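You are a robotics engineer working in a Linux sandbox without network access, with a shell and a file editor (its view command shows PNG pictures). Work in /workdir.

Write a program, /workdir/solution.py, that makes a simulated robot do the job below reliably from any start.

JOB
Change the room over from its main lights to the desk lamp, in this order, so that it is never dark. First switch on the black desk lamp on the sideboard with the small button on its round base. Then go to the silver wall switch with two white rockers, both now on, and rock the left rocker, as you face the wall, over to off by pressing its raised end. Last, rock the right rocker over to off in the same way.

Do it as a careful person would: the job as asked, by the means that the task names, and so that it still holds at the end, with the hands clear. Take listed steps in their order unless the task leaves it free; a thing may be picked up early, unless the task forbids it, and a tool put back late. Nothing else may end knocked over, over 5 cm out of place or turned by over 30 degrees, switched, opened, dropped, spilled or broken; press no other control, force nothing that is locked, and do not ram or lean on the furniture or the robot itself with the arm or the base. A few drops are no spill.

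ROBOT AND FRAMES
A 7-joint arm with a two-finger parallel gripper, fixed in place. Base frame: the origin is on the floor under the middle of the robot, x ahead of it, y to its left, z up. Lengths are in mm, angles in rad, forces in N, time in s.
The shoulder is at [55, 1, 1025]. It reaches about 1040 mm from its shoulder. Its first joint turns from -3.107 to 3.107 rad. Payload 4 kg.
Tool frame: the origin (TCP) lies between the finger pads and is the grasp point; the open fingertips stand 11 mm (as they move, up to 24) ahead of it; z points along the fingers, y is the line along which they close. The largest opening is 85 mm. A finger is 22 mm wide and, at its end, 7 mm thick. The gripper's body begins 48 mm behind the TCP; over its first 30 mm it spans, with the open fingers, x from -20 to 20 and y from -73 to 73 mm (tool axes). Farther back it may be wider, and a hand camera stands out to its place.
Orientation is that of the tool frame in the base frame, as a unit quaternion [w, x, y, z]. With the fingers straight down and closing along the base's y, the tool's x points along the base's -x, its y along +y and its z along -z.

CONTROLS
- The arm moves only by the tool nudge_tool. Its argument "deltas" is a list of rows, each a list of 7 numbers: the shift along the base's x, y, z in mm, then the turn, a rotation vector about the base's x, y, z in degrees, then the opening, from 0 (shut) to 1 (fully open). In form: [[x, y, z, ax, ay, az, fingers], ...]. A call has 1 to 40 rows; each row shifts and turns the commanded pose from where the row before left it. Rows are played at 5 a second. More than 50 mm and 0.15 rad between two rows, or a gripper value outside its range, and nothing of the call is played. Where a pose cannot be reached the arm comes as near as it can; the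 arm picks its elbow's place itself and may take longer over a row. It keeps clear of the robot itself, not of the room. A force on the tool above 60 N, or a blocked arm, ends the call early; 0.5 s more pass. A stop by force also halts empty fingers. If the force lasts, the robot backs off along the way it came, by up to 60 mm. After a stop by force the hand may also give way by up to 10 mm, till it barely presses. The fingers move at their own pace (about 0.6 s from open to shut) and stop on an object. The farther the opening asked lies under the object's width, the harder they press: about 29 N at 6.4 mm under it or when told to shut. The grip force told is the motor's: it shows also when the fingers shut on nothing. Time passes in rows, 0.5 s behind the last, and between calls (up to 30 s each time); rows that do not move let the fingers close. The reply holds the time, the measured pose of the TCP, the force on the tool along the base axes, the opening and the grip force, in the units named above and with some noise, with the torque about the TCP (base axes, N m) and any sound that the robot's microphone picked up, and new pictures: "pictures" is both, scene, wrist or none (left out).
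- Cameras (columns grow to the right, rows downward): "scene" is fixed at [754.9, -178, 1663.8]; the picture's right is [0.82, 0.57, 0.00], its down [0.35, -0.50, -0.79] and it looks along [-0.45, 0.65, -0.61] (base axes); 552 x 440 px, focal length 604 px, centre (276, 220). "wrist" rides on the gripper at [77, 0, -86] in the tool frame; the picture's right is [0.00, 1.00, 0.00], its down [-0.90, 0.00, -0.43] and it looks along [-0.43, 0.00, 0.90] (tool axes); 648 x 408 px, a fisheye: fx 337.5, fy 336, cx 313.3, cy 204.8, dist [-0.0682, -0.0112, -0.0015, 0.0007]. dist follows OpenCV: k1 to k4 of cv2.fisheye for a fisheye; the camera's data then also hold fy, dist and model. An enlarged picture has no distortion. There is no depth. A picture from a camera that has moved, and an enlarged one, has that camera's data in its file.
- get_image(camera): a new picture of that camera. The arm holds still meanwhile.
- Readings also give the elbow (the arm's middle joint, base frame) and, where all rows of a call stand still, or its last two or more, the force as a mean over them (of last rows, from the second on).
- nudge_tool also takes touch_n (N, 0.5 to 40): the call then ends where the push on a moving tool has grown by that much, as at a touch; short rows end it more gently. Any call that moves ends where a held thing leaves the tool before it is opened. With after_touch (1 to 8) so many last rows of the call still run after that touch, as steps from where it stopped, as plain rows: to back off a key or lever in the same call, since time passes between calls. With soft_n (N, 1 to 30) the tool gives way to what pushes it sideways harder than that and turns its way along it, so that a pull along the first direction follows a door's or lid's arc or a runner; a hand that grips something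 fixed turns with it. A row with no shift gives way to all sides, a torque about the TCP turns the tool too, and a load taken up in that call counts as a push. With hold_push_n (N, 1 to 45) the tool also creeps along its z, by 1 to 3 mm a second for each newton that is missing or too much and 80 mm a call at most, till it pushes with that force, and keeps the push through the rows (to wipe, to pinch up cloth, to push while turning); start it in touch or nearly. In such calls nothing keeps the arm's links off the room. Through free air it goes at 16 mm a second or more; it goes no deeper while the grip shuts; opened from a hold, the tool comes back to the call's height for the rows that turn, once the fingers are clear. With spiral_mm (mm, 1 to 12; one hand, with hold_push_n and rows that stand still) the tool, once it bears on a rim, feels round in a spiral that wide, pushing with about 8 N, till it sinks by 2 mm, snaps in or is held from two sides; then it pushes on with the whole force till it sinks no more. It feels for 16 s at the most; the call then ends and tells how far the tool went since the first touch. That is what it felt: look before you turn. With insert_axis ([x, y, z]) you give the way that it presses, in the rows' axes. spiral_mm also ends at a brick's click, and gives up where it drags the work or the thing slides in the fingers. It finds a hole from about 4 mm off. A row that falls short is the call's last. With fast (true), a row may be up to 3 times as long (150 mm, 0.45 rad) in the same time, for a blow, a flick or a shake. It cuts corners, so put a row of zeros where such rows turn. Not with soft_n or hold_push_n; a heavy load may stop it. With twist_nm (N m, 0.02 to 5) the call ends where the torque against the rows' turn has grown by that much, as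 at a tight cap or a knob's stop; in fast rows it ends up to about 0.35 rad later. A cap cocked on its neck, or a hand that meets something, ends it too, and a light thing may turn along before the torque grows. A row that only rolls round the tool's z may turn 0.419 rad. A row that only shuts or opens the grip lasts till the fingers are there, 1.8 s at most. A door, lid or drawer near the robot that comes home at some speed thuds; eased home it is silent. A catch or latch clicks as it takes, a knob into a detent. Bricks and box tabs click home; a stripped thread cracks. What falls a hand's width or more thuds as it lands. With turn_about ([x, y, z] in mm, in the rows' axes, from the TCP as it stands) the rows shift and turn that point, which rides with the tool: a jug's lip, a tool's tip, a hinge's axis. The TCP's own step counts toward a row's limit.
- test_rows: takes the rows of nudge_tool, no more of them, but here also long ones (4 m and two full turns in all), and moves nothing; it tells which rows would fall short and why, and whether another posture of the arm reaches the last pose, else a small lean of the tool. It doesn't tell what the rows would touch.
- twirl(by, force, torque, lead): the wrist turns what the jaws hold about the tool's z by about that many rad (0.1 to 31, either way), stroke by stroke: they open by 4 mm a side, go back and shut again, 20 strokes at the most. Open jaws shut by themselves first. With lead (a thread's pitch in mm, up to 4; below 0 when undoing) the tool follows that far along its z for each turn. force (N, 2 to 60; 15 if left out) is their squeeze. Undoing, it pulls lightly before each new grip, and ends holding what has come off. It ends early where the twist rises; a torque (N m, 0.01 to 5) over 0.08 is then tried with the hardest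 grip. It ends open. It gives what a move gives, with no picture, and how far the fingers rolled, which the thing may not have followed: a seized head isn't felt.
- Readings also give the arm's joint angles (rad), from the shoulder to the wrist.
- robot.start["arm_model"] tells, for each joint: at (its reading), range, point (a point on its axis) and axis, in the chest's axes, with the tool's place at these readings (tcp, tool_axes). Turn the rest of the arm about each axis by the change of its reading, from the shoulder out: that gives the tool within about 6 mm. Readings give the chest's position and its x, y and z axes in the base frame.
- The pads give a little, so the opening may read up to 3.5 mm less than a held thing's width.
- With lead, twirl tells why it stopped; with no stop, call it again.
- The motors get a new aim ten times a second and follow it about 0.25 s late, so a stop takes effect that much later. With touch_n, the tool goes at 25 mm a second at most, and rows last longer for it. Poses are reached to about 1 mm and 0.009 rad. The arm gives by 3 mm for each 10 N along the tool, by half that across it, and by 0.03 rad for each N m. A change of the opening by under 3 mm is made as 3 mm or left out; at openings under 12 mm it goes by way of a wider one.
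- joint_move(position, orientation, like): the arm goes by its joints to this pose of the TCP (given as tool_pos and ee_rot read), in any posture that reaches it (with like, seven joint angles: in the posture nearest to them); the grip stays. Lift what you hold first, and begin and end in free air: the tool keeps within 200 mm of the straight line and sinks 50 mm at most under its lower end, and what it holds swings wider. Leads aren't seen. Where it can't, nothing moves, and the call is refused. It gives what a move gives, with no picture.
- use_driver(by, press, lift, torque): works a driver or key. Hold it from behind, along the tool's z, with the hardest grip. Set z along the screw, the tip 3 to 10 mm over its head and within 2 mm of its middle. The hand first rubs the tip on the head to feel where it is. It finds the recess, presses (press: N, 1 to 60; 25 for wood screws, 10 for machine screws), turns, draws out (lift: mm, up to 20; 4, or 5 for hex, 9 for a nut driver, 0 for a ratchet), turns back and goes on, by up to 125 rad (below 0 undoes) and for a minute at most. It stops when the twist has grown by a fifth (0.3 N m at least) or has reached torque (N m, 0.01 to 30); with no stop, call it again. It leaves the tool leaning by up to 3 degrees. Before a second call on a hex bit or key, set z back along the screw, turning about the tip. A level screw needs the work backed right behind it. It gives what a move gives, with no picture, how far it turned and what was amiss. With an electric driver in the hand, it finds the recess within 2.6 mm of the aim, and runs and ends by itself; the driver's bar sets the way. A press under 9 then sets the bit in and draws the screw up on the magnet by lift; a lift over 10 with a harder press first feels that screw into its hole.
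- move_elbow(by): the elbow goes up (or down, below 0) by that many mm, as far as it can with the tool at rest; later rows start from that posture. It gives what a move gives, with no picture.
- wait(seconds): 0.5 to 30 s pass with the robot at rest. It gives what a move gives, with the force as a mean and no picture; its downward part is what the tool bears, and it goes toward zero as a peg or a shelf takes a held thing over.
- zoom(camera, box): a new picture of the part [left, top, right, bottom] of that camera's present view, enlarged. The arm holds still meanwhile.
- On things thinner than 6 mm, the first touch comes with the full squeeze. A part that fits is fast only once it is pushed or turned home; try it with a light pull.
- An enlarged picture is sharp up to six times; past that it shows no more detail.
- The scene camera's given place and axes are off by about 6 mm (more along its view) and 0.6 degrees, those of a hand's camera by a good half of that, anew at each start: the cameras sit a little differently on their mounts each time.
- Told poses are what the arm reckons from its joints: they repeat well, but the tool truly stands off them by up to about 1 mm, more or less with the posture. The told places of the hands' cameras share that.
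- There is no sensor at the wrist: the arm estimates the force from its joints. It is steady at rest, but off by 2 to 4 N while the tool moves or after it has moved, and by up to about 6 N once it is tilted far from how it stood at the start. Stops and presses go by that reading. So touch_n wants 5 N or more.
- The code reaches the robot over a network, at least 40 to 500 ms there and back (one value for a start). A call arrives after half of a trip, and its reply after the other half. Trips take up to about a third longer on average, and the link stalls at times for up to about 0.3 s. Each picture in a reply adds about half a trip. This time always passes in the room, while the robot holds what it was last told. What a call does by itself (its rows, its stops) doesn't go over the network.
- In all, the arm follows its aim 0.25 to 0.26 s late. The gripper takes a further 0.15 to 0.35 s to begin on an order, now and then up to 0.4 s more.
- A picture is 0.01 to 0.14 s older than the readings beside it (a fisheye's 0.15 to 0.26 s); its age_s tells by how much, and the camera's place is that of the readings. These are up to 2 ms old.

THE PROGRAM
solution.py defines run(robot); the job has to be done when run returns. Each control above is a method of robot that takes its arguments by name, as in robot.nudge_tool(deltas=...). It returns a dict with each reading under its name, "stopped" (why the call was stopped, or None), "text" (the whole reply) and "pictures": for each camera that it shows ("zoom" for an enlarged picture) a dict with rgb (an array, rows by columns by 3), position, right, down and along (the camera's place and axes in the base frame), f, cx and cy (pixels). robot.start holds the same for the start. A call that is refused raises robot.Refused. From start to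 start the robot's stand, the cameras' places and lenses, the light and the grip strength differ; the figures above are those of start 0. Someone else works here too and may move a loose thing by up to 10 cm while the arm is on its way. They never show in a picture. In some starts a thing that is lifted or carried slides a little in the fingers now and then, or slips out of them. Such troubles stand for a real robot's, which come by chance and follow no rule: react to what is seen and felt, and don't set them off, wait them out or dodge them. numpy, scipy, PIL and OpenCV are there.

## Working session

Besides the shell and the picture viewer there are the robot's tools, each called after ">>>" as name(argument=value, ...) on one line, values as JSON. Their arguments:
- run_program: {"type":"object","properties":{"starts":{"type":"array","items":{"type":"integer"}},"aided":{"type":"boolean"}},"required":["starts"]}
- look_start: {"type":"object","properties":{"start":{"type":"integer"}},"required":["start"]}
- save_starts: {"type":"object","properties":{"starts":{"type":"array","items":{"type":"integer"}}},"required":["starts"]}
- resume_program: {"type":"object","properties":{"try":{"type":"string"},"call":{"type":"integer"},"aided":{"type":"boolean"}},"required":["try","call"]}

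Start 0 reads:
t: 0.0
tool_pos: [370.8, 37.5, 1129.3]
ee_rot: [0.001, 0.001, 1.0, 0.001]
wrist_force: [0.0, 0.0, 0.0]
moment: [0.0, 0.0, 0.0]
finger_gap: 85.2
grasp_force: 0.1
joint angles: [-1.852, -0.508, -1.222, 1.571, -0.485, 1.738, -2.555]
elbow: [109.0, 204.0, 1390.1]
chest position: [0.1, -0.1, 1025.0]
chest axes: [[1.0, 0.0, 0.0], [0.0, 1.0, 0.0], [0.0, 0.0, 1.0]]
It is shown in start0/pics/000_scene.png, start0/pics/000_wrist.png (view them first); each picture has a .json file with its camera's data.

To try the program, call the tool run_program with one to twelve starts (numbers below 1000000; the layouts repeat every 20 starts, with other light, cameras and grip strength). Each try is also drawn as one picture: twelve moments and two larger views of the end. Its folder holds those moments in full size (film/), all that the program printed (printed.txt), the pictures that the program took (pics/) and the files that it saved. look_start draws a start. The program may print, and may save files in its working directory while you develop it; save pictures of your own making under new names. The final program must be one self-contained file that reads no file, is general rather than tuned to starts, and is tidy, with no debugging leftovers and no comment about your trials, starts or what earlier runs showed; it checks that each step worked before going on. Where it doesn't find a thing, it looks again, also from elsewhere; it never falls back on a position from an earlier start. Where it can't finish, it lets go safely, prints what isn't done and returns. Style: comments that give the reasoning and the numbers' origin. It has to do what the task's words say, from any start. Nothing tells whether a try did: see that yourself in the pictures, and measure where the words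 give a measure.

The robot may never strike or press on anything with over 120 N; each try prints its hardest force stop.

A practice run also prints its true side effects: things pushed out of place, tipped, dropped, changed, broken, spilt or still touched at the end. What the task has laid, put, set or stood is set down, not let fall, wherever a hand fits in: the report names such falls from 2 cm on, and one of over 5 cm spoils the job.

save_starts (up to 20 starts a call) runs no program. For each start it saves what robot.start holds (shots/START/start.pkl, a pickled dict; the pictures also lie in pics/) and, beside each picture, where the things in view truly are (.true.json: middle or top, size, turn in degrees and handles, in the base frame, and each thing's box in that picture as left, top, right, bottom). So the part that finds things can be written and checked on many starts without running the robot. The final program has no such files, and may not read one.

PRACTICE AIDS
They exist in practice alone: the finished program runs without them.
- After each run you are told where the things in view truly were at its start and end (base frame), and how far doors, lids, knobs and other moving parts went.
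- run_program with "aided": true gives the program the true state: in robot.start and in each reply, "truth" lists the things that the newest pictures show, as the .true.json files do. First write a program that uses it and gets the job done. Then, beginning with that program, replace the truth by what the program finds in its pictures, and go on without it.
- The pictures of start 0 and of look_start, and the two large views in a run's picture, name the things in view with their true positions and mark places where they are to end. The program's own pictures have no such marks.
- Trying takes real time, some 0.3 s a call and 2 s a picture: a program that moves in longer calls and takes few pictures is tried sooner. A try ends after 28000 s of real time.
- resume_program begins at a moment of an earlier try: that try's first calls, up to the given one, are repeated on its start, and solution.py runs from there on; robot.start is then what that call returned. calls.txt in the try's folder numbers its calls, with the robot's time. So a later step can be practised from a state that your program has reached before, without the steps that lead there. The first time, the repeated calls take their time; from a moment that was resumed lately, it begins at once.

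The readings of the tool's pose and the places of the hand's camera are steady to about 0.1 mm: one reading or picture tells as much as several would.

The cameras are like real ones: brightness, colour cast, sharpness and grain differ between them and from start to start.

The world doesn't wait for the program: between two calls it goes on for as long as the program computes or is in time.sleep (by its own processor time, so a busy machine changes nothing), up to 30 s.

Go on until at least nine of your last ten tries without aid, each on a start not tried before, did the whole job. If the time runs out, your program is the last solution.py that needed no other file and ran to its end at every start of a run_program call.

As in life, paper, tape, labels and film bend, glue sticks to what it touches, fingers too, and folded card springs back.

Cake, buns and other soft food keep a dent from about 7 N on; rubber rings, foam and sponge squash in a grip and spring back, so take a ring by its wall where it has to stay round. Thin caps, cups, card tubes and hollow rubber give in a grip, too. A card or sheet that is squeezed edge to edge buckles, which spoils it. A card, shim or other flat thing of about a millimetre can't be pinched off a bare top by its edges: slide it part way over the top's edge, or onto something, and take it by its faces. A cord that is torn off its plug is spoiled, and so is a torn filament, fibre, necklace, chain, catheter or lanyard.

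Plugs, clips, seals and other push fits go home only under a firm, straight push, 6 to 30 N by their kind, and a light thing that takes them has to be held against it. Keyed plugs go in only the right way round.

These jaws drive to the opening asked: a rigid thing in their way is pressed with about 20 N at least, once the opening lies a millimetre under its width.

```bash
cd /workdir; ls -laR . | head -50; cat start0/pics/*.json
```

```text
.:
total 16
drwxr-xr-x  4 agent agent 4096 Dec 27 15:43 .
drwxr-xr-x 22 root  root  4096 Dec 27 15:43 ..
drwxr-xr-x  2 agent agent 4096 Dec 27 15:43 pics
drwxr-xr-x  3 agent agent 4096 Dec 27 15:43 start0

./pics:
total 8
drwxr-xr-x 2 agent agent 4096 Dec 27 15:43 .
drwxr-xr-x 4 agent agent 4096 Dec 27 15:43 ..

./start0:
total 12
drwxr-xr-x 3 agent agent 4096 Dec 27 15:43 .
drwxr-xr-x 4 agent agent 4096 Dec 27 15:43 ..
drwxr-xr-x 2 agent agent 4096 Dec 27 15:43 pics

./start0/pics:
total 660
drwxr-xr-x 2 agent agent   4096 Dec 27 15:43 .
drwxr-xr-x 3 agent agent   4096 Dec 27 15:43 ..
-rw-r--r-- 1 agent agent    195 Jan  1  1970 000_scene.json
-rw-r--r-- 1 agent agent 340907 Jan  1  1970 000_scene.png
-rw-r--r-- 1 agent agent    271 Jan  1  1970 000_wrist.json
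-rw-r--r-- 1 agent agent 313468 Jan  1  1970 000_wrist.png
{"position": [754.9, -178.0, 1663.8], "right": [0.8209, 0.571, 0.0], "down": [0.3467, -0.4984, -0.7946], "along": [-0.4537, 0.6523, -0.6071], "f": 604.4, "cx": 276.0, "cy": 220.0, "age_s": 0.036}{"position": [294.2, 36.8, 1215.2], "right": [0.0035, 1.0, 0.0015], "down": [0.9028, -0.0038, 0.4301], "along": [0.4301, -0.0002, -0.9028], "f": 337.5, "cx": 313.3, "cy": 204.8, "fy": 336.0, "dist": [-0.0682, -0.0112, -0.0015, 0.0007], "model": "fisheye", "age_s": 0.171}
```

View /workdir/start0/pics/000_scene.png

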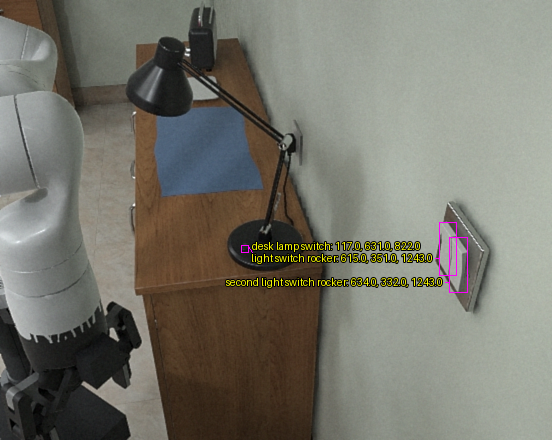

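View /workdir/start0/pics/000_wrist.png

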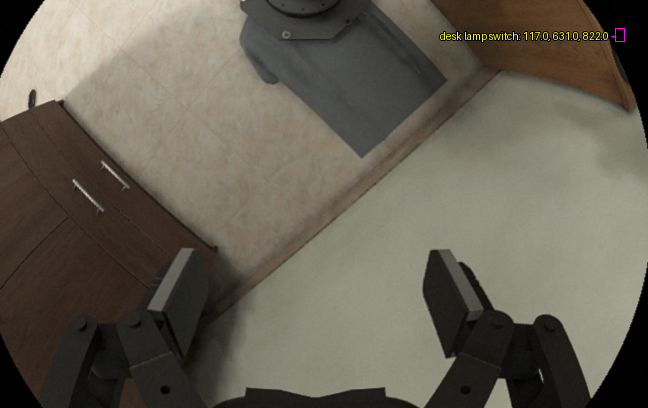

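>>> save_starts(starts=[0,1,2,3,4,5,6,7,8,9,10,11,12,13,14,15,16,17,18,19])

```text
shots/0: start.pkl, pics/000_scene.true.json, pics/000_wrist.true.json
shots/1: start.pkl, pics/000_scene.true.json, pics/000_wrist.true.json
shots/2: start.pkl, pics/000_scene.true.json, pics/000_wrist.true.json
shots/3: start.pkl, pics/000_scene.true.json, pics/000_wrist.true.json
shots/4: start.pkl, pics/000_scene.true.json, pics/000_wrist.true.json
shots/5: start.pkl, pics/000_scene.true.json, pics/000_wrist.true.json
shots/6: start.pkl, pics/000_scene.true.json, pics/000_wrist.true.json
shots/7: start.pkl, pics/000_scene.true.json, pics/000_wrist.true.json
shots/8: start.pkl, pics/000_scene.true.json, pics/000_wrist.true.json
shots/9: start.pkl, pics/000_scene.true.json, pics/000_wrist.true.json
shots/10: start.pkl, pics/000_scene.true.json, pics/000_wrist.true.json
shots/11: start.pkl, pics/000_scene.true.json, pics/000_wrist.true.json
shots/12: start.pkl, pics/000_scene.true.json, pics/000_wrist.true.json
shots/13: start.pkl, pics/000_scene.true.json, pics/000_wrist.true.json
shots/14: start.pkl, pics/000_scene.true.json, pics/000_wrist.true.json
shots/15: start.pkl, pics/000_scene.true.json, pics/000_wrist.true.json
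shots/16: start.pkl, pics/000_scene.true.json, pics/000_wrist.true.json
shots/17: start.pkl, pics/000_scene.true.json, pics/000_wrist.true.json
shots/18: start.pkl, pics/000_scene.true.json, pics/000_wrist.true.json
shots/19: start.pkl, pics/000_scene.true.json, pics/000_wrist.true.json
```

```bash
cd /workdir; ls shots/0 shots/0/pics; cat shots/0/pics/*.true.json; python3 -c "
import pickle
d=pickle.load(open('shots/0/start.pkl','rb'))
for k,v in d.items():
    if k=='pictures':
        for c,p in v.items(): print(c,{a:(b if a!='rgb' else b.shape) for a,b in p.items()})
    else: print(k,':',v)
"; nproc; python3 -c "import cv2,scipy,numpy;print(cv2.__version__,scipy.__version__,numpy.__version__)"; pip list 2>/dev/null
```

```text
shots/0:
pics
start.pkl

shots/0/pics:
000_scene.json
000_scene.png
000_scene.true.json
000_wrist.json
000_wrist.png
000_wrist.true.json
{"time_s": 0.0, "things": [{"name": "desk lamp switch", "centre": [117.0, 631.0, 822.0], "handles": [[117.0, 631.0, 825.0]], "moves": "slides", "axis": [0.0, 0.0, -1.0], "now": -0.0, "shut_open": [0.0, 2.0], "box": [241, 245, 248, 252]}, {"name": "light switch rocker", "centre": [615.0, 351.0, 1243.0], "handles": [[616.0, 352.0, 1223.0]], "moves": "turns", "axis": [0.71, -0.71, 0.0], "pivot": [616.0, 352.0, 1243.0], "now": 7.0, "shut_open": [-7.0, 7.0], "box": [439, 222, 456, 275]}, {"name": "second light switch rocker", "centre": [634.0, 332.0, 1243.0], "handles": [[635.0, 333.0, 1223.0]], "moves": "turns", "axis": [0.71, -0.71, 0.0], "pivot": [635.0, 333.0, 1243.0], "now": 7.0, "shut_open": [-7.0, 7.0], "box": [449, 237, 467, 292]}]}{"time_s": 0.0, "things": [{"name": "desk lamp switch", "centre": [117.0, 631.0, 822.0], "handles": [[117.0, 631.0, 825.0]], "moves": "slides", "axis": [0.0, 0.0, -1.0], "now":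 -0.0, "shut_open": [0.0, 2.0], "box": [615, 28, 624, 41]}, {"name": "light switch rocker", "centre": [615.0, 351.0, 1243.0], "handles": [[616.0, 352.0, 1223.0]], "moves": "turns", "axis": [0.71, -0.71, 0.0], "pivot": [616.0, 352.0, 1243.0], "now": 7.0, "shut_open": [-7.0, 7.0]}, {"name": "second light switch rocker", "centre": [634.0, 332.0, 1243.0], "handles": [[635.0, 333.0, 1223.0]], "moves": "turns", "axis": [0.71, -0.71, 0.0], "pivot": [635.0, 333.0, 1243.0], "now": 7.0, "shut_open": [-7.0, 7.0]}]}stopped : None
text : t: 0.0
tool_pos: [370.8, 37.5, 1129.3]
ee_rot: [0.001, 0.001, 1.0, 0.001]
wrist_force: [0.0, 0.0, 0.0]
moment: [0.0, 0.0, 0.0]
finger_gap: 85.2
grasp_force: 0.1
joint angles: [-1.852, -0.508, -1.222, 1.571, -0.485, 1.738, -2.555]
elbow: [109.0, 204.0, 1390.1]
chest position: [0.1, -0.1, 1025.0]
chest axes: [[1.0, 0.0, 0.0], [0.0, 1.0, 0.0], [0.0, 0.0, 1.0]]
t : 0.0
tool_pos : [370.8, 37.5, 1129.3]
ee_rot : [0.001, 0.001, 1.0, 0.001]
wrist_force : [0.0, 0.0, 0.0]
moment : [0.0, 0.0, 0.0]
finger_gap : 85.2
grasp_force : 0.1
joint angles : [-1.852, -0.508, -1.222, 1.571, -0.485, 1.738, -2.555]
elbow : [109.0, 204.0, 1390.1]
chest position : [0.1, -0.1, 1025.0]
chest axes : [[1.0, 0.0, 0.0], [0.0, 1.0, 0.0], [0.0, 0.0, 1.0]]
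scene {'position': array([ 754.9, -178. , 1663.8]), 'right': array([0.8209, 0.571 , 0.    ]), 'down': array([ 0.3467, -0.4984, -0.7946]), 'along': array([-0.4537,  0.6523, -0.6071]), 'f': 604.4, 'cx': 276.0, 'cy': 220.0, 'age_s': 0.036, 'rgb': (440, 552, 3)}
wrist {'position': array([ 294.2,   36.8, 1215.2]), 'right': array([0.0035, 1.    , 0.0015]), 'down': array([ 0.9028, -0.0038,  0.4301]), 'along': array([ 4.301e-01, -2.000e-04, -9.028e-01]), 'f': 337.5, 'cx': 313.3, 'cy': 204.8, 'fy': 336.0, 'dist': array([-0.0682, -0.0112, -0.0015,  0.0007]), 'model': 'fisheye', 'age_s': 0.171, 'rgb': (408, 648, 3)}
arm_model : {'at': [-1.85127, -0.50807, -1.22086, 1.5708, -0.4845, 1.73782, -2.55499], 'range': [[-3.05433, 3.05433], [-2.19911, 2.19911], [-3.05433, 3.05433], [0.03491, 2.53073], [-3.05433, 3.05433], [-2.04204, 2.04204], [-3.05433, 3.05433]], 'point': [[60.0, 0.0, -128.4], [54.8, 1.5, 0.0], [77.0, 101.6, 183.8], [108.9, 204.4, 364.7], [283.3, 94.6, 396.5], [370.3, 36.7, 414.2], [370.7, 37.2, 246.8]], 'axis': [[0.0, 0.0, 1.0], [0.9609, -0.2768, 0.0], [-0.1347, -0.4675, -0.8737], [0.5566, 0.6938, -0.457], [-0.8198, 0.5478, -0.1668], [0.5552, 0.8317, 0.0026], [-0.0018, -0.0019, 1.0]], 'slides': [False, False, False, False, False, False, False], 'tcp': [370.9, 37.4, 104.7], 'tool_axes': [[-1.0, 0.0021, -0.0018], [0.0021, 1.0, 0.0019], [0.0018, 0.0019, -1.0]]}
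2
4.12.0 1.16.1 2.3.5
```

```bash
cd /workdir; mkdir -p v; python3 -c "
import pickle,numpy as np,cv2
for c in ['scene','wrist']:
  ims=[]
  for s in range(20):
    d=pickle.load(open(f'shots/{s}/start.pkl','rb'))
    im=d['pictures'][c]['rgb'][:,:,::-1].copy()
    cv2.putText(im,str(s),(5,25),0,0.9,(0,255,255),2)
    ims.append(im)
  print([i.shape for i in ims])
  ims=[cv2.resize(i,ims[0].shape[1::-1]) for i in ims]
  for k in range(2):
    a=ims[k*10:k*10+10]+[ims[0]*0]*2
    cv2.imwrite(f'v/{c}{k}.jpg',np.vstack([np.hstack(a[r*4:r*4+4]) for r in range(3)]))
"
```

```text
[(440, 552, 3), (440, 552, 3), (440, 552, 3), (440, 552, 3), (440, 552, 3), (440, 552, 3), (440, 552, 3), (440, 552, 3), (440, 552, 3), (440, 552, 3), (440, 552, 3), (440, 552, 3), (440, 552, 3), (440, 552, 3), (440, 552, 3), (440, 552, 3), (440, 552, 3), (440, 552, 3), (440, 552, 3), (440, 552, 3)]
[(408, 648, 3), (408, 648, 3), (408, 648, 3), (408, 648, 3), (408, 648, 3), (408, 648, 3), (408, 648, 3), (408, 648, 3), (408, 648, 3), (408, 648, 3), (408, 648, 3), (408, 648, 3), (408, 648, 3), (408, 648, 3), (408, 648, 3), (408, 648, 3), (408, 648, 3), (408, 648, 3), (408, 648, 3), (408, 648, 3)]
```

View /workdir/v/scene0.jpg

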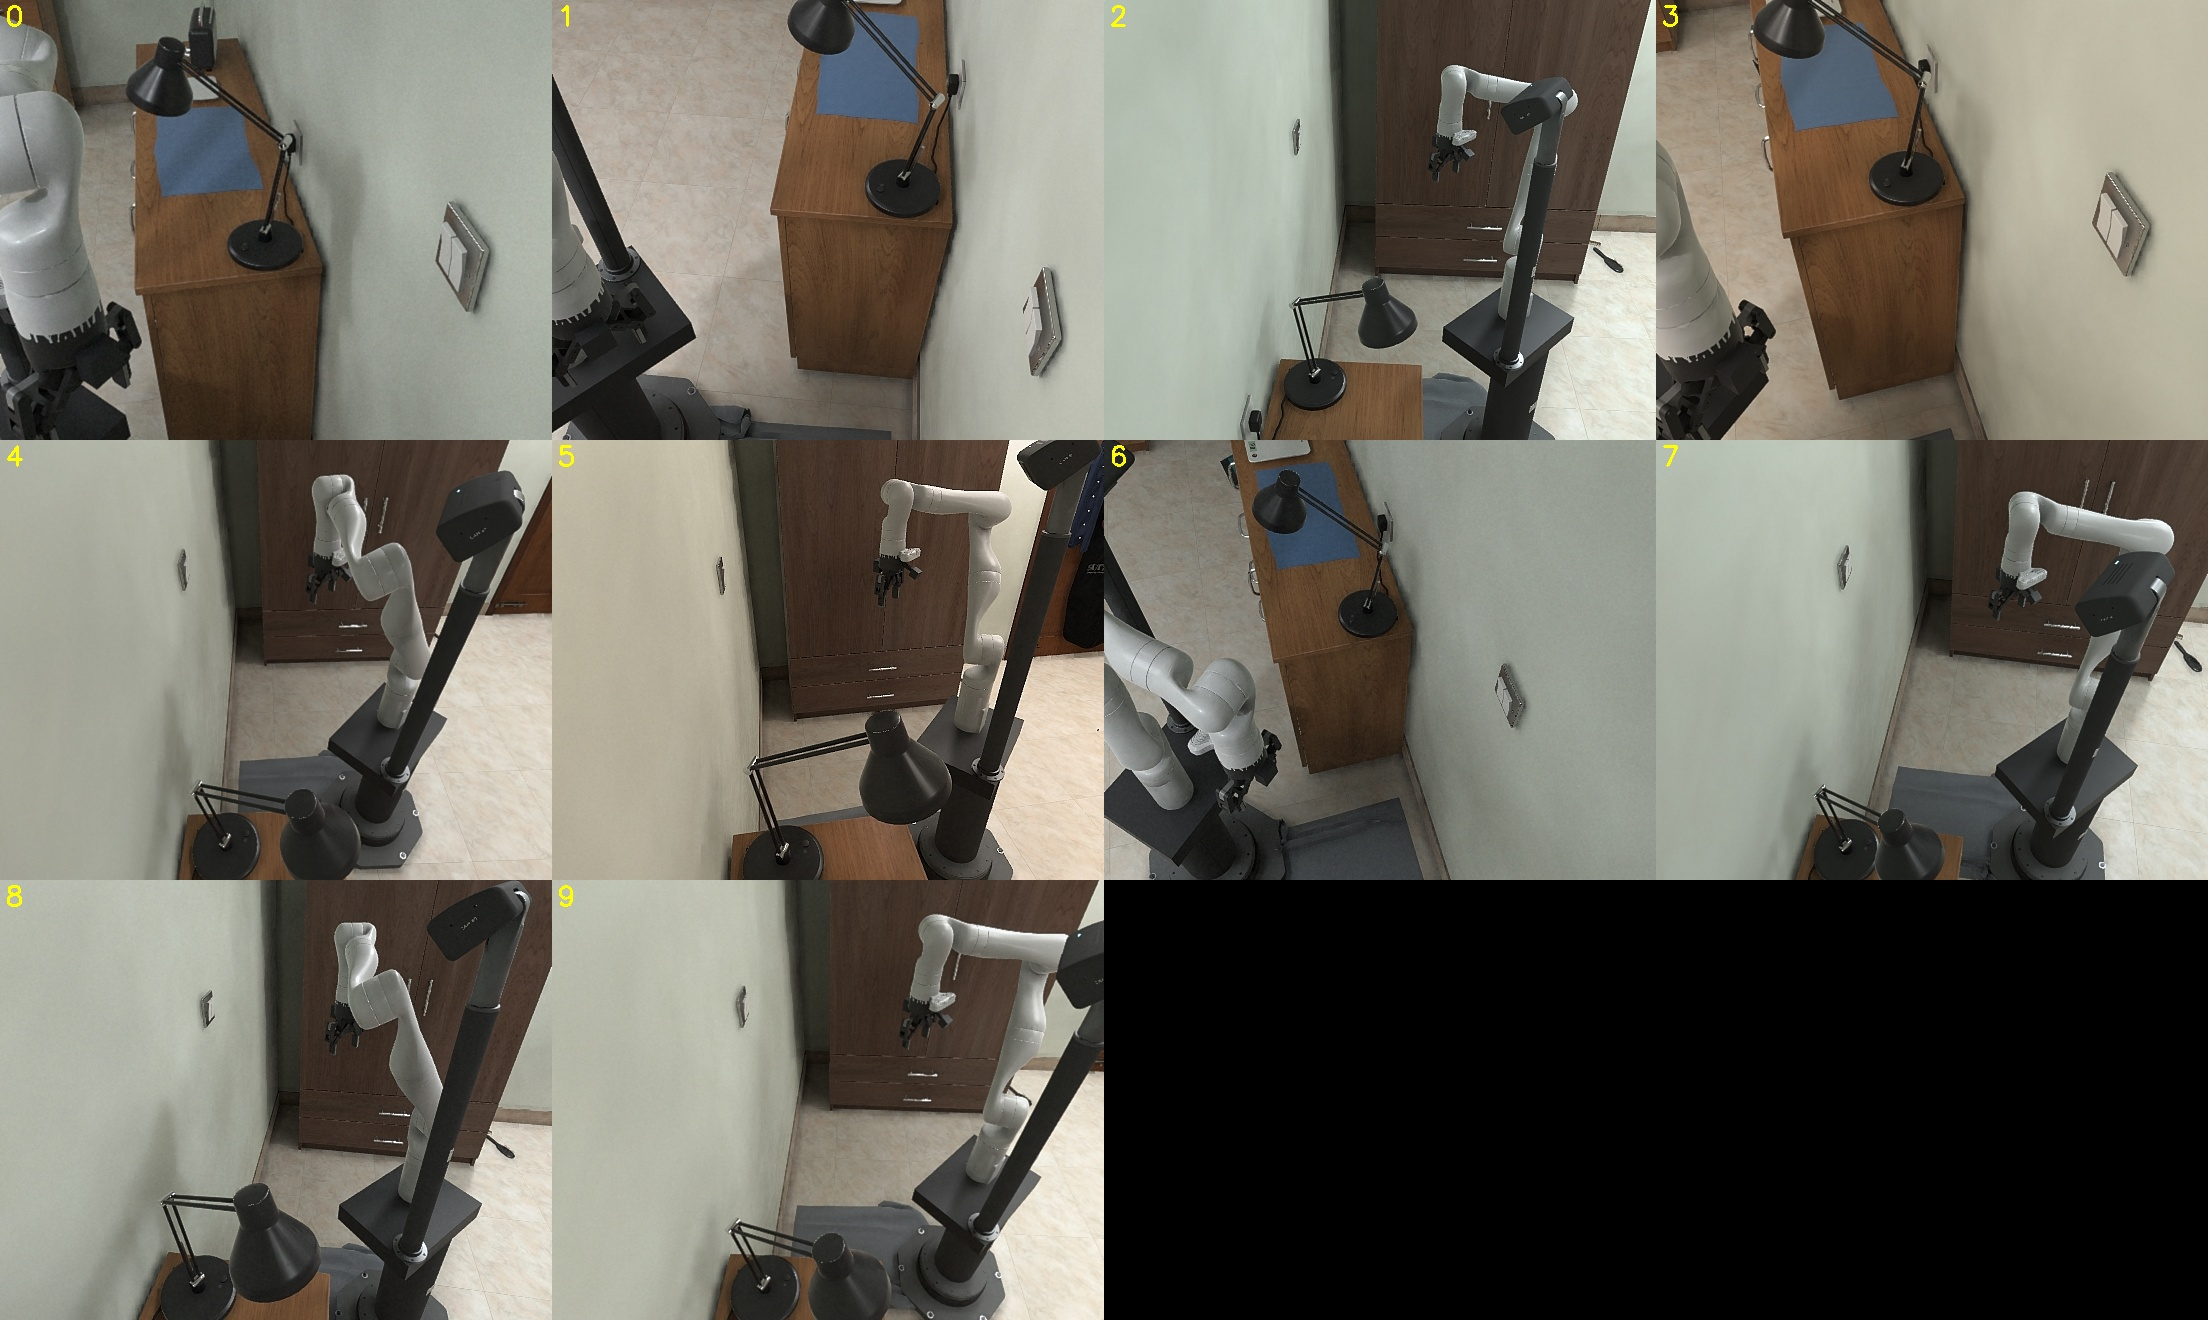

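View /workdir/v/scene1.jpg

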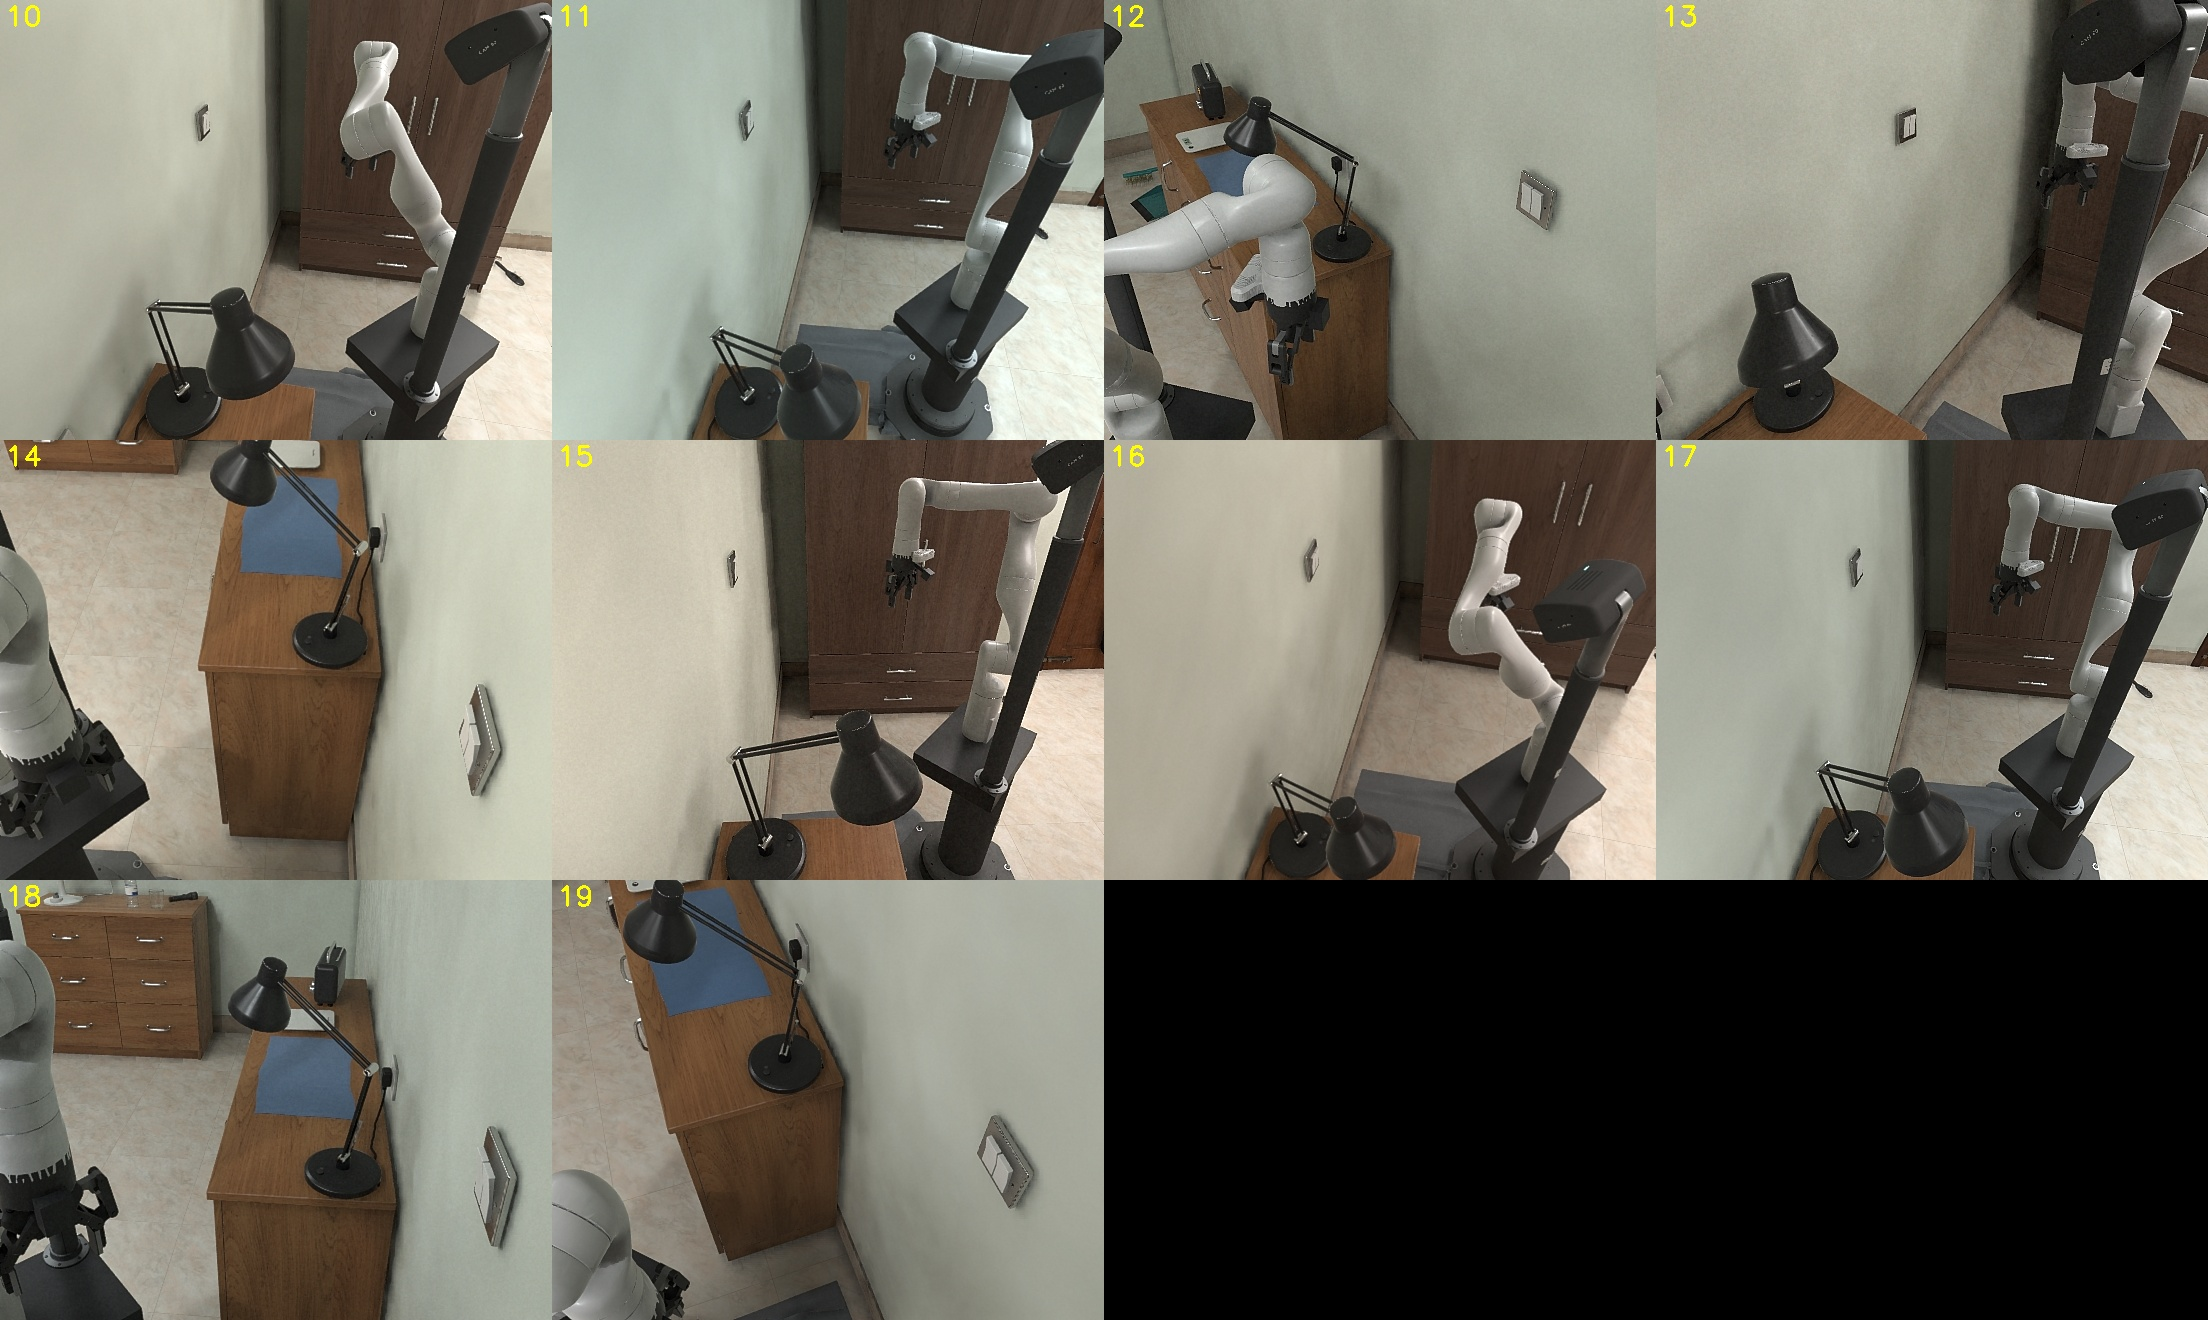

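```bash
cd /workdir; python3 -c "
import pickle,numpy as np,json
np.set_printoptions(precision=2,suppress=True,linewidth=200)
for s in range(20):
    d=pickle.load(open(f'shots/{s}/start.pkl','rb'))
    p=d['pictures']['scene']
    print(s,'tool',d['tool_pos'],d['ee_rot'],'sh',d['arm_model']['point'][1],d['chest position'],'cam',p['position'],p['along'],p['f'], d['joint angles'])
    for t in json.load(open(f'shots/{s}/pics/000_scene.true.json'))['things']:
        print('     ',t['name'],t['centre'],t.get('handles'),t.get('axis'),t.get('now'),t.get('shut_open'),t.get('box'))
"
```

```text
0 tool [370.8, 37.5, 1129.3] [0.001, 0.001, 1.0, 0.001] sh [54.8, 1.5, 0.0] [0.1, -0.1, 1025.0] cam [ 754.9 -178.  1663.8] [-0.45  0.65 -0.61] 604.4 [-1.852, -0.508, -1.222, 1.571, -0.485, 1.738, -2.555]
      desk lamp switch [117.0, 631.0, 822.0] [[117.0, 631.0, 825.0]] [0.0, 0.0, -1.0] -0.0 [0.0, 2.0] [241, 245, 248, 252]
      light switch rocker [615.0, 351.0, 1243.0] [[616.0, 352.0, 1223.0]] [0.71, -0.71, 0.0] 7.0 [-7.0, 7.0] [439, 222, 456, 275]
      second light switch rocker [634.0, 332.0, 1243.0] [[635.0, 333.0, 1223.0]] [0.71, -0.71, 0.0] 7.0 [-7.0, 7.0] [449, 237, 467, 292]
1 tool [370.2, 43.9, 1129.3] [0.001, 0.001, 1.0, 0.0] sh [64.7, 2.6, 0.0] [0.1, -0.1, 1024.8] cam [ 811.8   32.1 1814.5] [-0.5   0.41 -0.77] 604.4 [2.07, -0.592, 1.15, 1.621, 0.546, 1.756, 2.258]
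      desk lamp switch [188.0, 701.0, 822.0] [[188.0, 701.0, 825.0]] [0.0, 0.0, -1.0] -0.0 [0.0, 2.0] [325, 186, 332, 193]
      light switch rocker [686.0, 422.0, 1243.0] [[687.0, 423.0, 1223.0]] [0.71, -0.71, 0.0] 7.0 [-7.0, 7.0] [471, 287, 487, 333]
      second light switch rocker [705.0, 403.0, 1243.0] [[706.0, 404.0, 1223.0]] [0.71, -0.71, 0.0] 7.0 [-7.0, 7.0] [474, 309, 490, 356]
2 tool [372.6, 17.4, 1129.4] [0.0, 0.0, 1.0, 0.0] sh [64.9, 2.2, 0.0] [-0.1, -0.1, 1024.9] cam [-712.2 1304.5 2089.8] [ 0.61 -0.55 -0.56] 604.4 [1.983, -0.59, 1.154, 1.621, 0.543, 1.756, 2.349]
      desk lamp switch [188.0, 631.0, 822.0] [[188.0, 631.0, 825.0]] [0.0, 0.0, -1.0] -0.0 [0.0, 2.0] None
      light switch rocker [686.0, 351.0, 1243.0] [[687.0, 352.0, 1223.0]] [0.71, -0.71, 0.0] 7.0 [-7.0, 7.0] [193, 129, 197, 149]
3 tool [370.1, 41.7, 1129.5] [0.0, -0.001, 1.0, 0.001] sh [64.7, 2.6, 0.0] [-0.0, -0.1, 1024.9] cam [ 715.8 -125.  1753. ] [-0.34  0.58 -0.74] 604.4 [2.066, -0.6, 1.143, 1.621, 0.55, 1.763, 2.26]
      desk lamp switch [152.0, 666.0, 822.0] [[152.0, 666.0, 825.0]] [0.0, 0.0, -1.0] -0.0 [0.0, 2.0] [228, 181, 235, 188]
      light switch rocker [651.0, 387.0, 1243.0] [[651.0, 387.0, 1223.0]] [0.71, -0.71, 0.0] 7.0 [-7.0, 7.0] [441, 193, 460, 241]
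      second light switch rocker [670.0, 368.0, 1243.0] [[670.0, 368.0, 1223.0]] [0.71, -0.71, 0.0] 7.0 [-7.0, 7.0] [451, 210, 472, 259]
4 tool [371.3, 37.9, 1129.6] [0.001, -0.002, 1.0, -0.001] sh [54.8, 1.5, 0.0] [-0.1, 0.1, 1024.8] cam [-176.3  833.9 1783.6] [ 0.49 -0.52 -0.7 ] 370.4 [-1.857, -0.522, -1.211, 1.569, -0.494, 1.745, -2.538]
      desk lamp switch [117.0, 631.0, 822.0] [[117.0, 631.0, 825.0]] [0.0, 0.0, -1.0] -0.0 [0.0, 2.0] [243, 390, 250, 397]
      light switch rocker [615.0, 351.0, 1243.0] [[616.0, 352.0, 1223.0]] [0.71, -0.71, 0.0] 7.0 [-7.0, 7.0] [184, 121, 188, 143]
      second light switch rocker [634.0, 332.0, 1243.0] [[635.0, 333.0, 1223.0]] [0.71, -0.71, 0.0] 7.0 [-7.0, 7.0] [185, 116, 190, 138]
5 tool [369.3, 43.8, 1129.6] [0.0, 0.003, 1.0, 0.0] sh [64.7, 2.6, 0.0] [0.1, 0.1, 1024.5] cam [-160.7 1080.2 1585. ] [ 0.51 -0.69 -0.52] 381.2 [2.068, -0.592, 1.15, 1.621, 0.545, 1.758, 2.255]
      desk lamp switch [188.0, 701.0, 822.0] [[188.0, 701.0, 825.0]] [0.0, 0.0, -1.0] -0.0 [0.0, 2.0] [250, 400, 257, 408]
      light switch rocker [686.0, 422.0, 1243.0] [[687.0, 423.0, 1223.0]] [0.71, -0.71, 0.0] 7.0 [-7.0, 7.0] [170, 126, 174, 148]
6 tool [372.6, 17.5, 1129.2] [0.0, 0.001, 1.0, 0.001] sh [64.5, -2.9, 0.0] [0.1, 0.0, 1024.9] cam [ 785.2 -244.7 2150.9] [-0.29  0.49 -0.82] 604.4 [0.991, -0.042, 0.911, 1.618, 0.031, 1.548, 3.06]
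      desk lamp switch [188.0, 631.0, 822.0] [[188.0, 631.0, 825.0]] [0.0, 0.0, -1.0] -0.0 [0.0, 2.0] None
      light switch rocker [686.0, 351.0, 1243.0] [[687.0, 352.0, 1223.0]] [0.71, -0.71, 0.0] 7.0 [-7.0, 7.0] [393, 237, 402, 264]
      second light switch rocker [705.0, 332.0, 1243.0] [[706.0, 333.0, 1223.0]] [0.71, -0.71, 0.0] 7.0 [-7.0, 7.0] [398, 249, 408, 277]
7 tool [369.9, 41.2, 1129.6] [0.0, 0.0, 1.0, 0.001] sh [64.7, 2.5, 0.0] [0.0, -0.3, 1024.9] cam [-373.4  846.3 2114.1] [ 0.54 -0.38 -0.75] 519.0 [2.065, -0.599, 1.145, 1.621, 0.55, 1.761, 2.26]
      desk lamp switch [152.0, 666.0, 822.0] [[152.0, 666.0, 825.0]] [0.0, 0.0, -1.0] -0.0 [0.0, 2.0] [209, 399, 215, 406]
      light switch rocker [651.0, 387.0, 1243.0] [[651.0, 387.0, 1223.0]] [0.71, -0.71, 0.0] 7.0 [-7.0, 7.0] [188, 120, 193, 142]
      second light switch rocker [670.0, 368.0, 1243.0] [[670.0, 368.0, 1223.0]] [0.71, -0.71, 0.0] 7.0 [-7.0, 7.0] [191, 114, 196, 135]
8 tool [370.8, 37.7, 1129.1] [0.001, 0.0, 1.0, 0.0] sh [54.9, 1.7, 0.0] [-0.0, 0.1, 1024.8] cam [-349.6  815.2 1628.3] [ 0.67 -0.49 -0.56] 376.4 [-1.883, -0.559, -1.178, 1.571, -0.525, 1.773, -2.491]
      desk lamp switch [117.0, 631.0, 822.0] [[117.0, 631.0, 825.0]] [0.0, 0.0, -1.0] -0.0 [0.0, 2.0] [220, 395, 227, 403]
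      light switch rocker [615.0, 351.0, 1243.0] [[616.0, 352.0, 1223.0]] [0.71, -0.71, 0.0] 7.0 [-7.0, 7.0] [207, 120, 212, 141]
      second light switch rocker [634.0, 332.0, 1243.0] [[635.0, 333.0, 1223.0]] [0.71, -0.71, 0.0] 7.0 [-7.0, 7.0] [210, 117, 215, 137]
9 tool [369.6, 44.4, 1129.3] [0.0, 0.0, 1.0, 0.0] sh [64.7, 2.6, 0.0] [0.1, 0.1, 1024.8] cam [-165.3  879.4 1783.4] [ 0.54 -0.49 -0.69] 378.0 [2.07, -0.592, 1.15, 1.621, 0.545, 1.758, 2.26]
      desk lamp switch [188.0, 701.0, 822.0] [[188.0, 701.0, 825.0]] [0.0, 0.0, -1.0] -0.0 [0.0, 2.0] [232, 394, 238, 401]
      light switch rocker [686.0, 422.0, 1243.0] [[687.0, 423.0, 1223.0]] [0.71, -0.71, 0.0] 7.0 [-7.0, 7.0] [190, 118, 195, 140]
      second light switch rocker [705.0, 403.0, 1243.0] [[706.0, 404.0, 1223.0]] [0.71, -0.71, 0.0] 7.0 [-7.0, 7.0] [193, 113, 197, 135]
10 tool [372.6, 17.3, 1129.4] [0.0, 0.0, 1.0, 0.0] sh [65.1, -1.8, 0.0] [0.2, -0.2, 1024.7] cam [-341.9  798.5 1638.9] [ 0.7  -0.47 -0.54] 395.5 [1.227, 0.639, 2.107, 1.621, -0.56, 1.836, -2.325]
      desk lamp switch [188.0, 631.0, 822.0] [[188.0, 631.0, 825.0]] [0.0, 0.0, -1.0] -0.0 [0.0, 2.0] [205, 386, 212, 394]
      light switch rocker [686.0, 351.0, 1243.0] [[687.0, 352.0, 1223.0]] [0.71, -0.71, 0.0] 7.0 [-7.0, 7.0] [202, 114, 207, 135]
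      second light switch rocker [705.0, 332.0, 1243.0] [[706.0, 333.0, 1223.0]] [0.71, -0.71, 0.0] 7.0 [-7.0, 7.0] [205, 111, 210, 131]
11 tool [370.0, 41.0, 1129.1] [0.0, 0.0, 1.0, 0.0] sh [64.7, 2.6, 0.0] [0.0, -0.1, 1024.7] cam [-244.2  795.7 1761.4] [ 0.59 -0.45 -0.67] 374.4 [2.066, -0.599, 1.145, 1.621, 0.552, 1.763, 2.26]
      desk lamp switch [152.0, 666.0, 822.0] [[152.0, 666.0, 825.0]] [0.0, 0.0, -1.0] -0.0 [0.0, 2.0] [216, 387, 223, 394]
      light switch rocker [651.0, 387.0, 1243.0] [[651.0, 387.0, 1223.0]] [0.71, -0.71, 0.0] 7.0 [-7.0, 7.0] [194, 112, 199, 134]
      second light switch rocker [670.0, 368.0, 1243.0] [[670.0, 368.0, 1223.0]] [0.71, -0.71, 0.0] 7.0 [-7.0, 7.0] [197, 107, 201, 129]
12 tool [369.6, 44.4, 1129.4] [0.0, 0.0, 1.0, 0.0] sh [64.7, 2.6, 0.0] [-0.1, 0.1, 1024.7] cam [ 665.3 -566.9 1848.3] [-0.21  0.8  -0.57] 604.4 [2.07, -0.592, 1.15, 1.621, 0.545, 1.758, 2.26]
      light switch rocker [686.0, 422.0, 1243.0] [[687.0, 423.0, 1223.0]] [0.71, -0.71, 0.0] 7.0 [-7.0, 7.0] [417, 182, 429, 213]
      second light switch rocker [705.0, 403.0, 1243.0] [[706.0, 404.0, 1223.0]] [0.71, -0.71, 0.0] 7.0 [-7.0, 7.0] [426, 189, 440, 220]
13 tool [372.3, 16.9, 1129.0] [0.0, 0.0, 1.0, -0.002] sh [64.9, 2.2, 0.0] [-0.1, -0.0, 1024.7] cam [-476.3  515.6 1590.5] [ 0.86 -0.17 -0.48] 429.2 [1.983, -0.588, 1.154, 1.623, 0.545, 1.756, 2.349]
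      desk lamp switch [188.0, 631.0, 822.0] [[188.0, 631.0, 825.0]] [0.0, 0.0, -1.0] -0.0 [0.0, 2.0] [159, 390, 167, 397]
      light switch rocker [686.0, 351.0, 1243.0] [[687.0, 352.0, 1223.0]] [0.71, -0.71, 0.0] 7.0 [-7.0, 7.0] [247, 116, 254, 138]
      second light switch rocker [705.0, 332.0, 1243.0] [[706.0, 333.0, 1223.0]] [0.71, -0.71, 0.0] 7.0 [-7.0, 7.0] [253, 114, 260, 136]
14 tool [370.3, 41.2, 1129.5] [0.001, 0.002, 1.0, 0.0] sh [55.1, -2.3, 0.0] [0.0, -0.1, 1024.9] cam [ 798.8  -31.3 1767.6] [-0.5   0.46 -0.73] 604.4 [-1.138, 0.344, -1.695, 1.569, 0.34, 1.613, 2.588]
      desk lamp switch [152.0, 666.0, 822.0] [[152.0, 666.0, 825.0]] [0.0, 0.0, -1.0] -0.0 [0.0, 2.0] [304, 198, 312, 205]
      light switch rocker [651.0, 387.0, 1243.0] [[651.0, 387.0, 1223.0]] [0.71, -0.71, 0.0] 7.0 [-7.0, 7.0] [460, 264, 475, 314]
      second light switch rocker [670.0, 368.0, 1243.0] [[670.0, 368.0, 1223.0]] [0.71, -0.71, 0.0] 7.0 [-7.0, 7.0] [464, 285, 480, 335]
15 tool [369.8, 44.0, 1129.4] [0.0, 0.001, 1.0, 0.001] sh [55.1, -2.3, 0.0] [-0.2, 0.0, 1024.8] cam [-222.5 1033.  1579. ] [ 0.58 -0.64 -0.51] 383.2 [-1.129, 0.342, -1.693, 1.569, 0.339, 1.613, 2.585]
      desk lamp switch [188.0, 701.0, 822.0] [[188.0, 701.0, 825.0]] [0.0, 0.0, -1.0] -0.0 [0.0, 2.0] [234, 394, 242, 402]
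      light switch rocker [686.0, 422.0, 1243.0] [[687.0, 423.0, 1223.0]] [0.71, -0.71, 0.0] 7.0 [-7.0, 7.0] [181, 119, 185, 141]
      second light switch rocker [705.0, 403.0, 1243.0] [[706.0, 404.0, 1223.0]] [0.71, -0.71, 0.0] 7.0 [-7.0, 7.0] [183, 116, 186, 136]
16 tool [373.2, 17.6, 1129.7] [0.0, -0.002, 1.0, -0.002] sh [65.1, -1.8, 0.0] [-0.0, 0.1, 1024.7] cam [-390.7  817.2 2109.7] [ 0.57 -0.37 -0.73] 531.1 [1.229, 0.639, 2.105, 1.618, -0.56, 1.836, -2.325]
      desk lamp switch [188.0, 631.0, 822.0] [[188.0, 631.0, 825.0]] [0.0, 0.0, -1.0] -0.0 [0.0, 2.0] [216, 393, 223, 400]
      light switch rocker [686.0, 351.0, 1243.0] [[687.0, 352.0, 1223.0]] [0.71, -0.71, 0.0] 7.0 [-7.0, 7.0] [207, 113, 212, 135]
      second light switch rocker [705.0, 332.0, 1243.0] [[706.0, 333.0, 1223.0]] [0.71, -0.71, 0.0] 7.0 [-7.0, 7.0] [210, 107, 215, 128]
17 tool [370.0, 40.9, 1129.0] [0.0, 0.0, 1.0, 0.0] sh [64.7, 2.6, 0.0] [-0.1, 0.1, 1024.8] cam [-273.   829.9 1710.8] [ 0.62 -0.48 -0.62] 375.5 [2.066, -0.6, 1.145, 1.623, 0.552, 1.763, 2.26]
      desk lamp switch [152.0, 666.0, 822.0] [[152.0, 666.0, 825.0]] [0.0, 0.0, -1.0] -0.0 [0.0, 2.0] [217, 390, 223, 398]
      light switch rocker [651.0, 387.0, 1243.0] [[651.0, 387.0, 1223.0]] [0.71, -0.71, 0.0] 7.0 [-7.0, 7.0] [200, 119, 204, 140]
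      second light switch rocker [670.0, 368.0, 1243.0] [[670.0, 368.0, 1223.0]] [0.71, -0.71, 0.0] 7.0 [-7.0, 7.0] [202, 115, 207, 136]
18 tool [369.4, 41.4, 1129.1] [0.0, -0.003, 1.0, -0.001] sh [55.1, -2.3, 0.0] [-0.0, 0.0, 1024.9] cam [ 895.1  -95.5 1616.6] [-0.66  0.55 -0.51] 604.4 [-1.136, 0.344, -1.698, 1.571, 0.344, 1.614, 2.592]
      desk lamp switch [152.0, 666.0, 822.0] [[152.0, 666.0, 825.0]] [0.0, 0.0, -1.0] -0.0 [0.0, 2.0] [317, 289, 324, 295]
      light switch rocker [651.0, 387.0, 1243.0] [[651.0, 387.0, 1223.0]] [0.71, -0.71, 0.0] 7.0 [-7.0, 7.0] [475, 267, 489, 325]
      second light switch rocker [670.0, 368.0, 1243.0] [[670.0, 368.0, 1223.0]] [0.71, -0.71, 0.0] 7.0 [-7.0, 7.0] [480, 283, 495, 344]
19 tool [369.7, 41.0, 1129.5] [0.0, 0.0, 1.0, -0.001] sh [60.7, -5.3, 0.0] [-0.0, -0.0, 1024.9] cam [ 625.   -33.5 1870.2] [-0.26  0.54 -0.8 ] 604.4 [0.138, -0.005, 0.009, 1.597, 0.002, 1.55, 3.012]
      desk lamp switch [152.0, 666.0, 822.0] [[152.0, 666.0, 825.0]] [0.0, 0.0, -1.0] -0.0 [0.0, 2.0] [211, 189, 219, 196]
      light switch rocker [651.0, 387.0, 1243.0] [[651.0, 387.0, 1223.0]] [0.71, -0.71, 0.0] 7.0 [-7.0, 7.0] [430, 255, 449, 295]
      second light switch rocker [670.0, 368.0, 1243.0] [[670.0, 368.0, 1223.0]] [0.71, -0.71, 0.0] 7.0 [-7.0, 7.0] [440, 274, 461, 313]
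```

```bash
cd /workdir; cat > dev.py <<'E'
import pickle,numpy as np,json,cv2
np.set_printoptions(precision=1,suppress=True,linewidth=200)
def load(s): return pickle.load(open(f'shots/{s}/start.pkl','rb'))
def truth(s):
    o={}
    for c in ['wrist','scene']:
        for t in json.load(open(f'shots/{s}/pics/000_{c}.true.json'))['things']: o[t['name']]=t
    return o
def ray(p,px):
    d=np.array(p['along'])+np.array(p['right'])*(px[0]-p['cx'])/p['f']+np.array(p['down'])*(px[1]-p['cy'])/p['f']
    return np.array(p['position']),d/np.linalg.norm(d)
def tri(rs):
    A=np.zeros((3,3));b=np.zeros(3)
    for o,d in rs:
        M=np.eye(3)-np.outer(d,d);A+=M;b+=M@o
    x=np.linalg.solve(A,b)
    return x,[np.linalg.norm(np.cross(x-o,d)) for o,d in rs]
E
python3 -c "
from dev import *
U=np.array([[.7071,-.7071,0],[.7071,.7071,0],[0,0,1]])
obs={'shadetop':{0:(170,42),8:(254,312),4:(304,357),18:(271,82),10:(230,295)},
'elbow':{0:(287,142),8:(167,318),4:(198,350),18:(372,189),10:(154,306)},
'base':{0:(265,243),8:(198,408),4:(226,405),18:(343,290),10:(183,400)}}
for k,o in obs.items():
    rs=[]
    for s,px in o.items():
        p=load(s)['pictures']['scene'];a,d=ray(p,px)
        off=np.array(truth(s)['light switch rocker']['centre'])-[615,351,1243]
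        rs.append((a-off,d))
    x,e=tri(rs);print(k,x,U@(x-[117,631,822]),np.round(e))
ims=[]
for s,b in [(0,(200,180,330,290)),(18,(280,230,410,340)),(0,(400,190,530,320)),(12,(390,150,480,240)),(13,(220,95,280,155)),(19,(400,220,510,330))]:
    im=load(s)['pictures']['scene']['rgb'][b[1]:b[3],b[0]:b[2],::-1]
    ims.append(cv2.resize(im,(520,520),interpolation=cv2.INTER_CUBIC))
cv2.imwrite('v/a.png',np.vstack([np.hstack(ims[:3]),np.hstack(ims[3:])]))
"
```

```text
shadetop [ -36.6  619.7 1239.3] [-100.6 -116.6  417.3] [ 5. 10.  5.  6.  6.]
elbow [ 183.2  686.2 1066.6] [  7.8  85.8 244.6] [3. 7. 2. 2. 9.]
base [141.7 673.9 800.8] [-12.8  47.8 -21.2] [8. 9. 5. 4. 8.]
```

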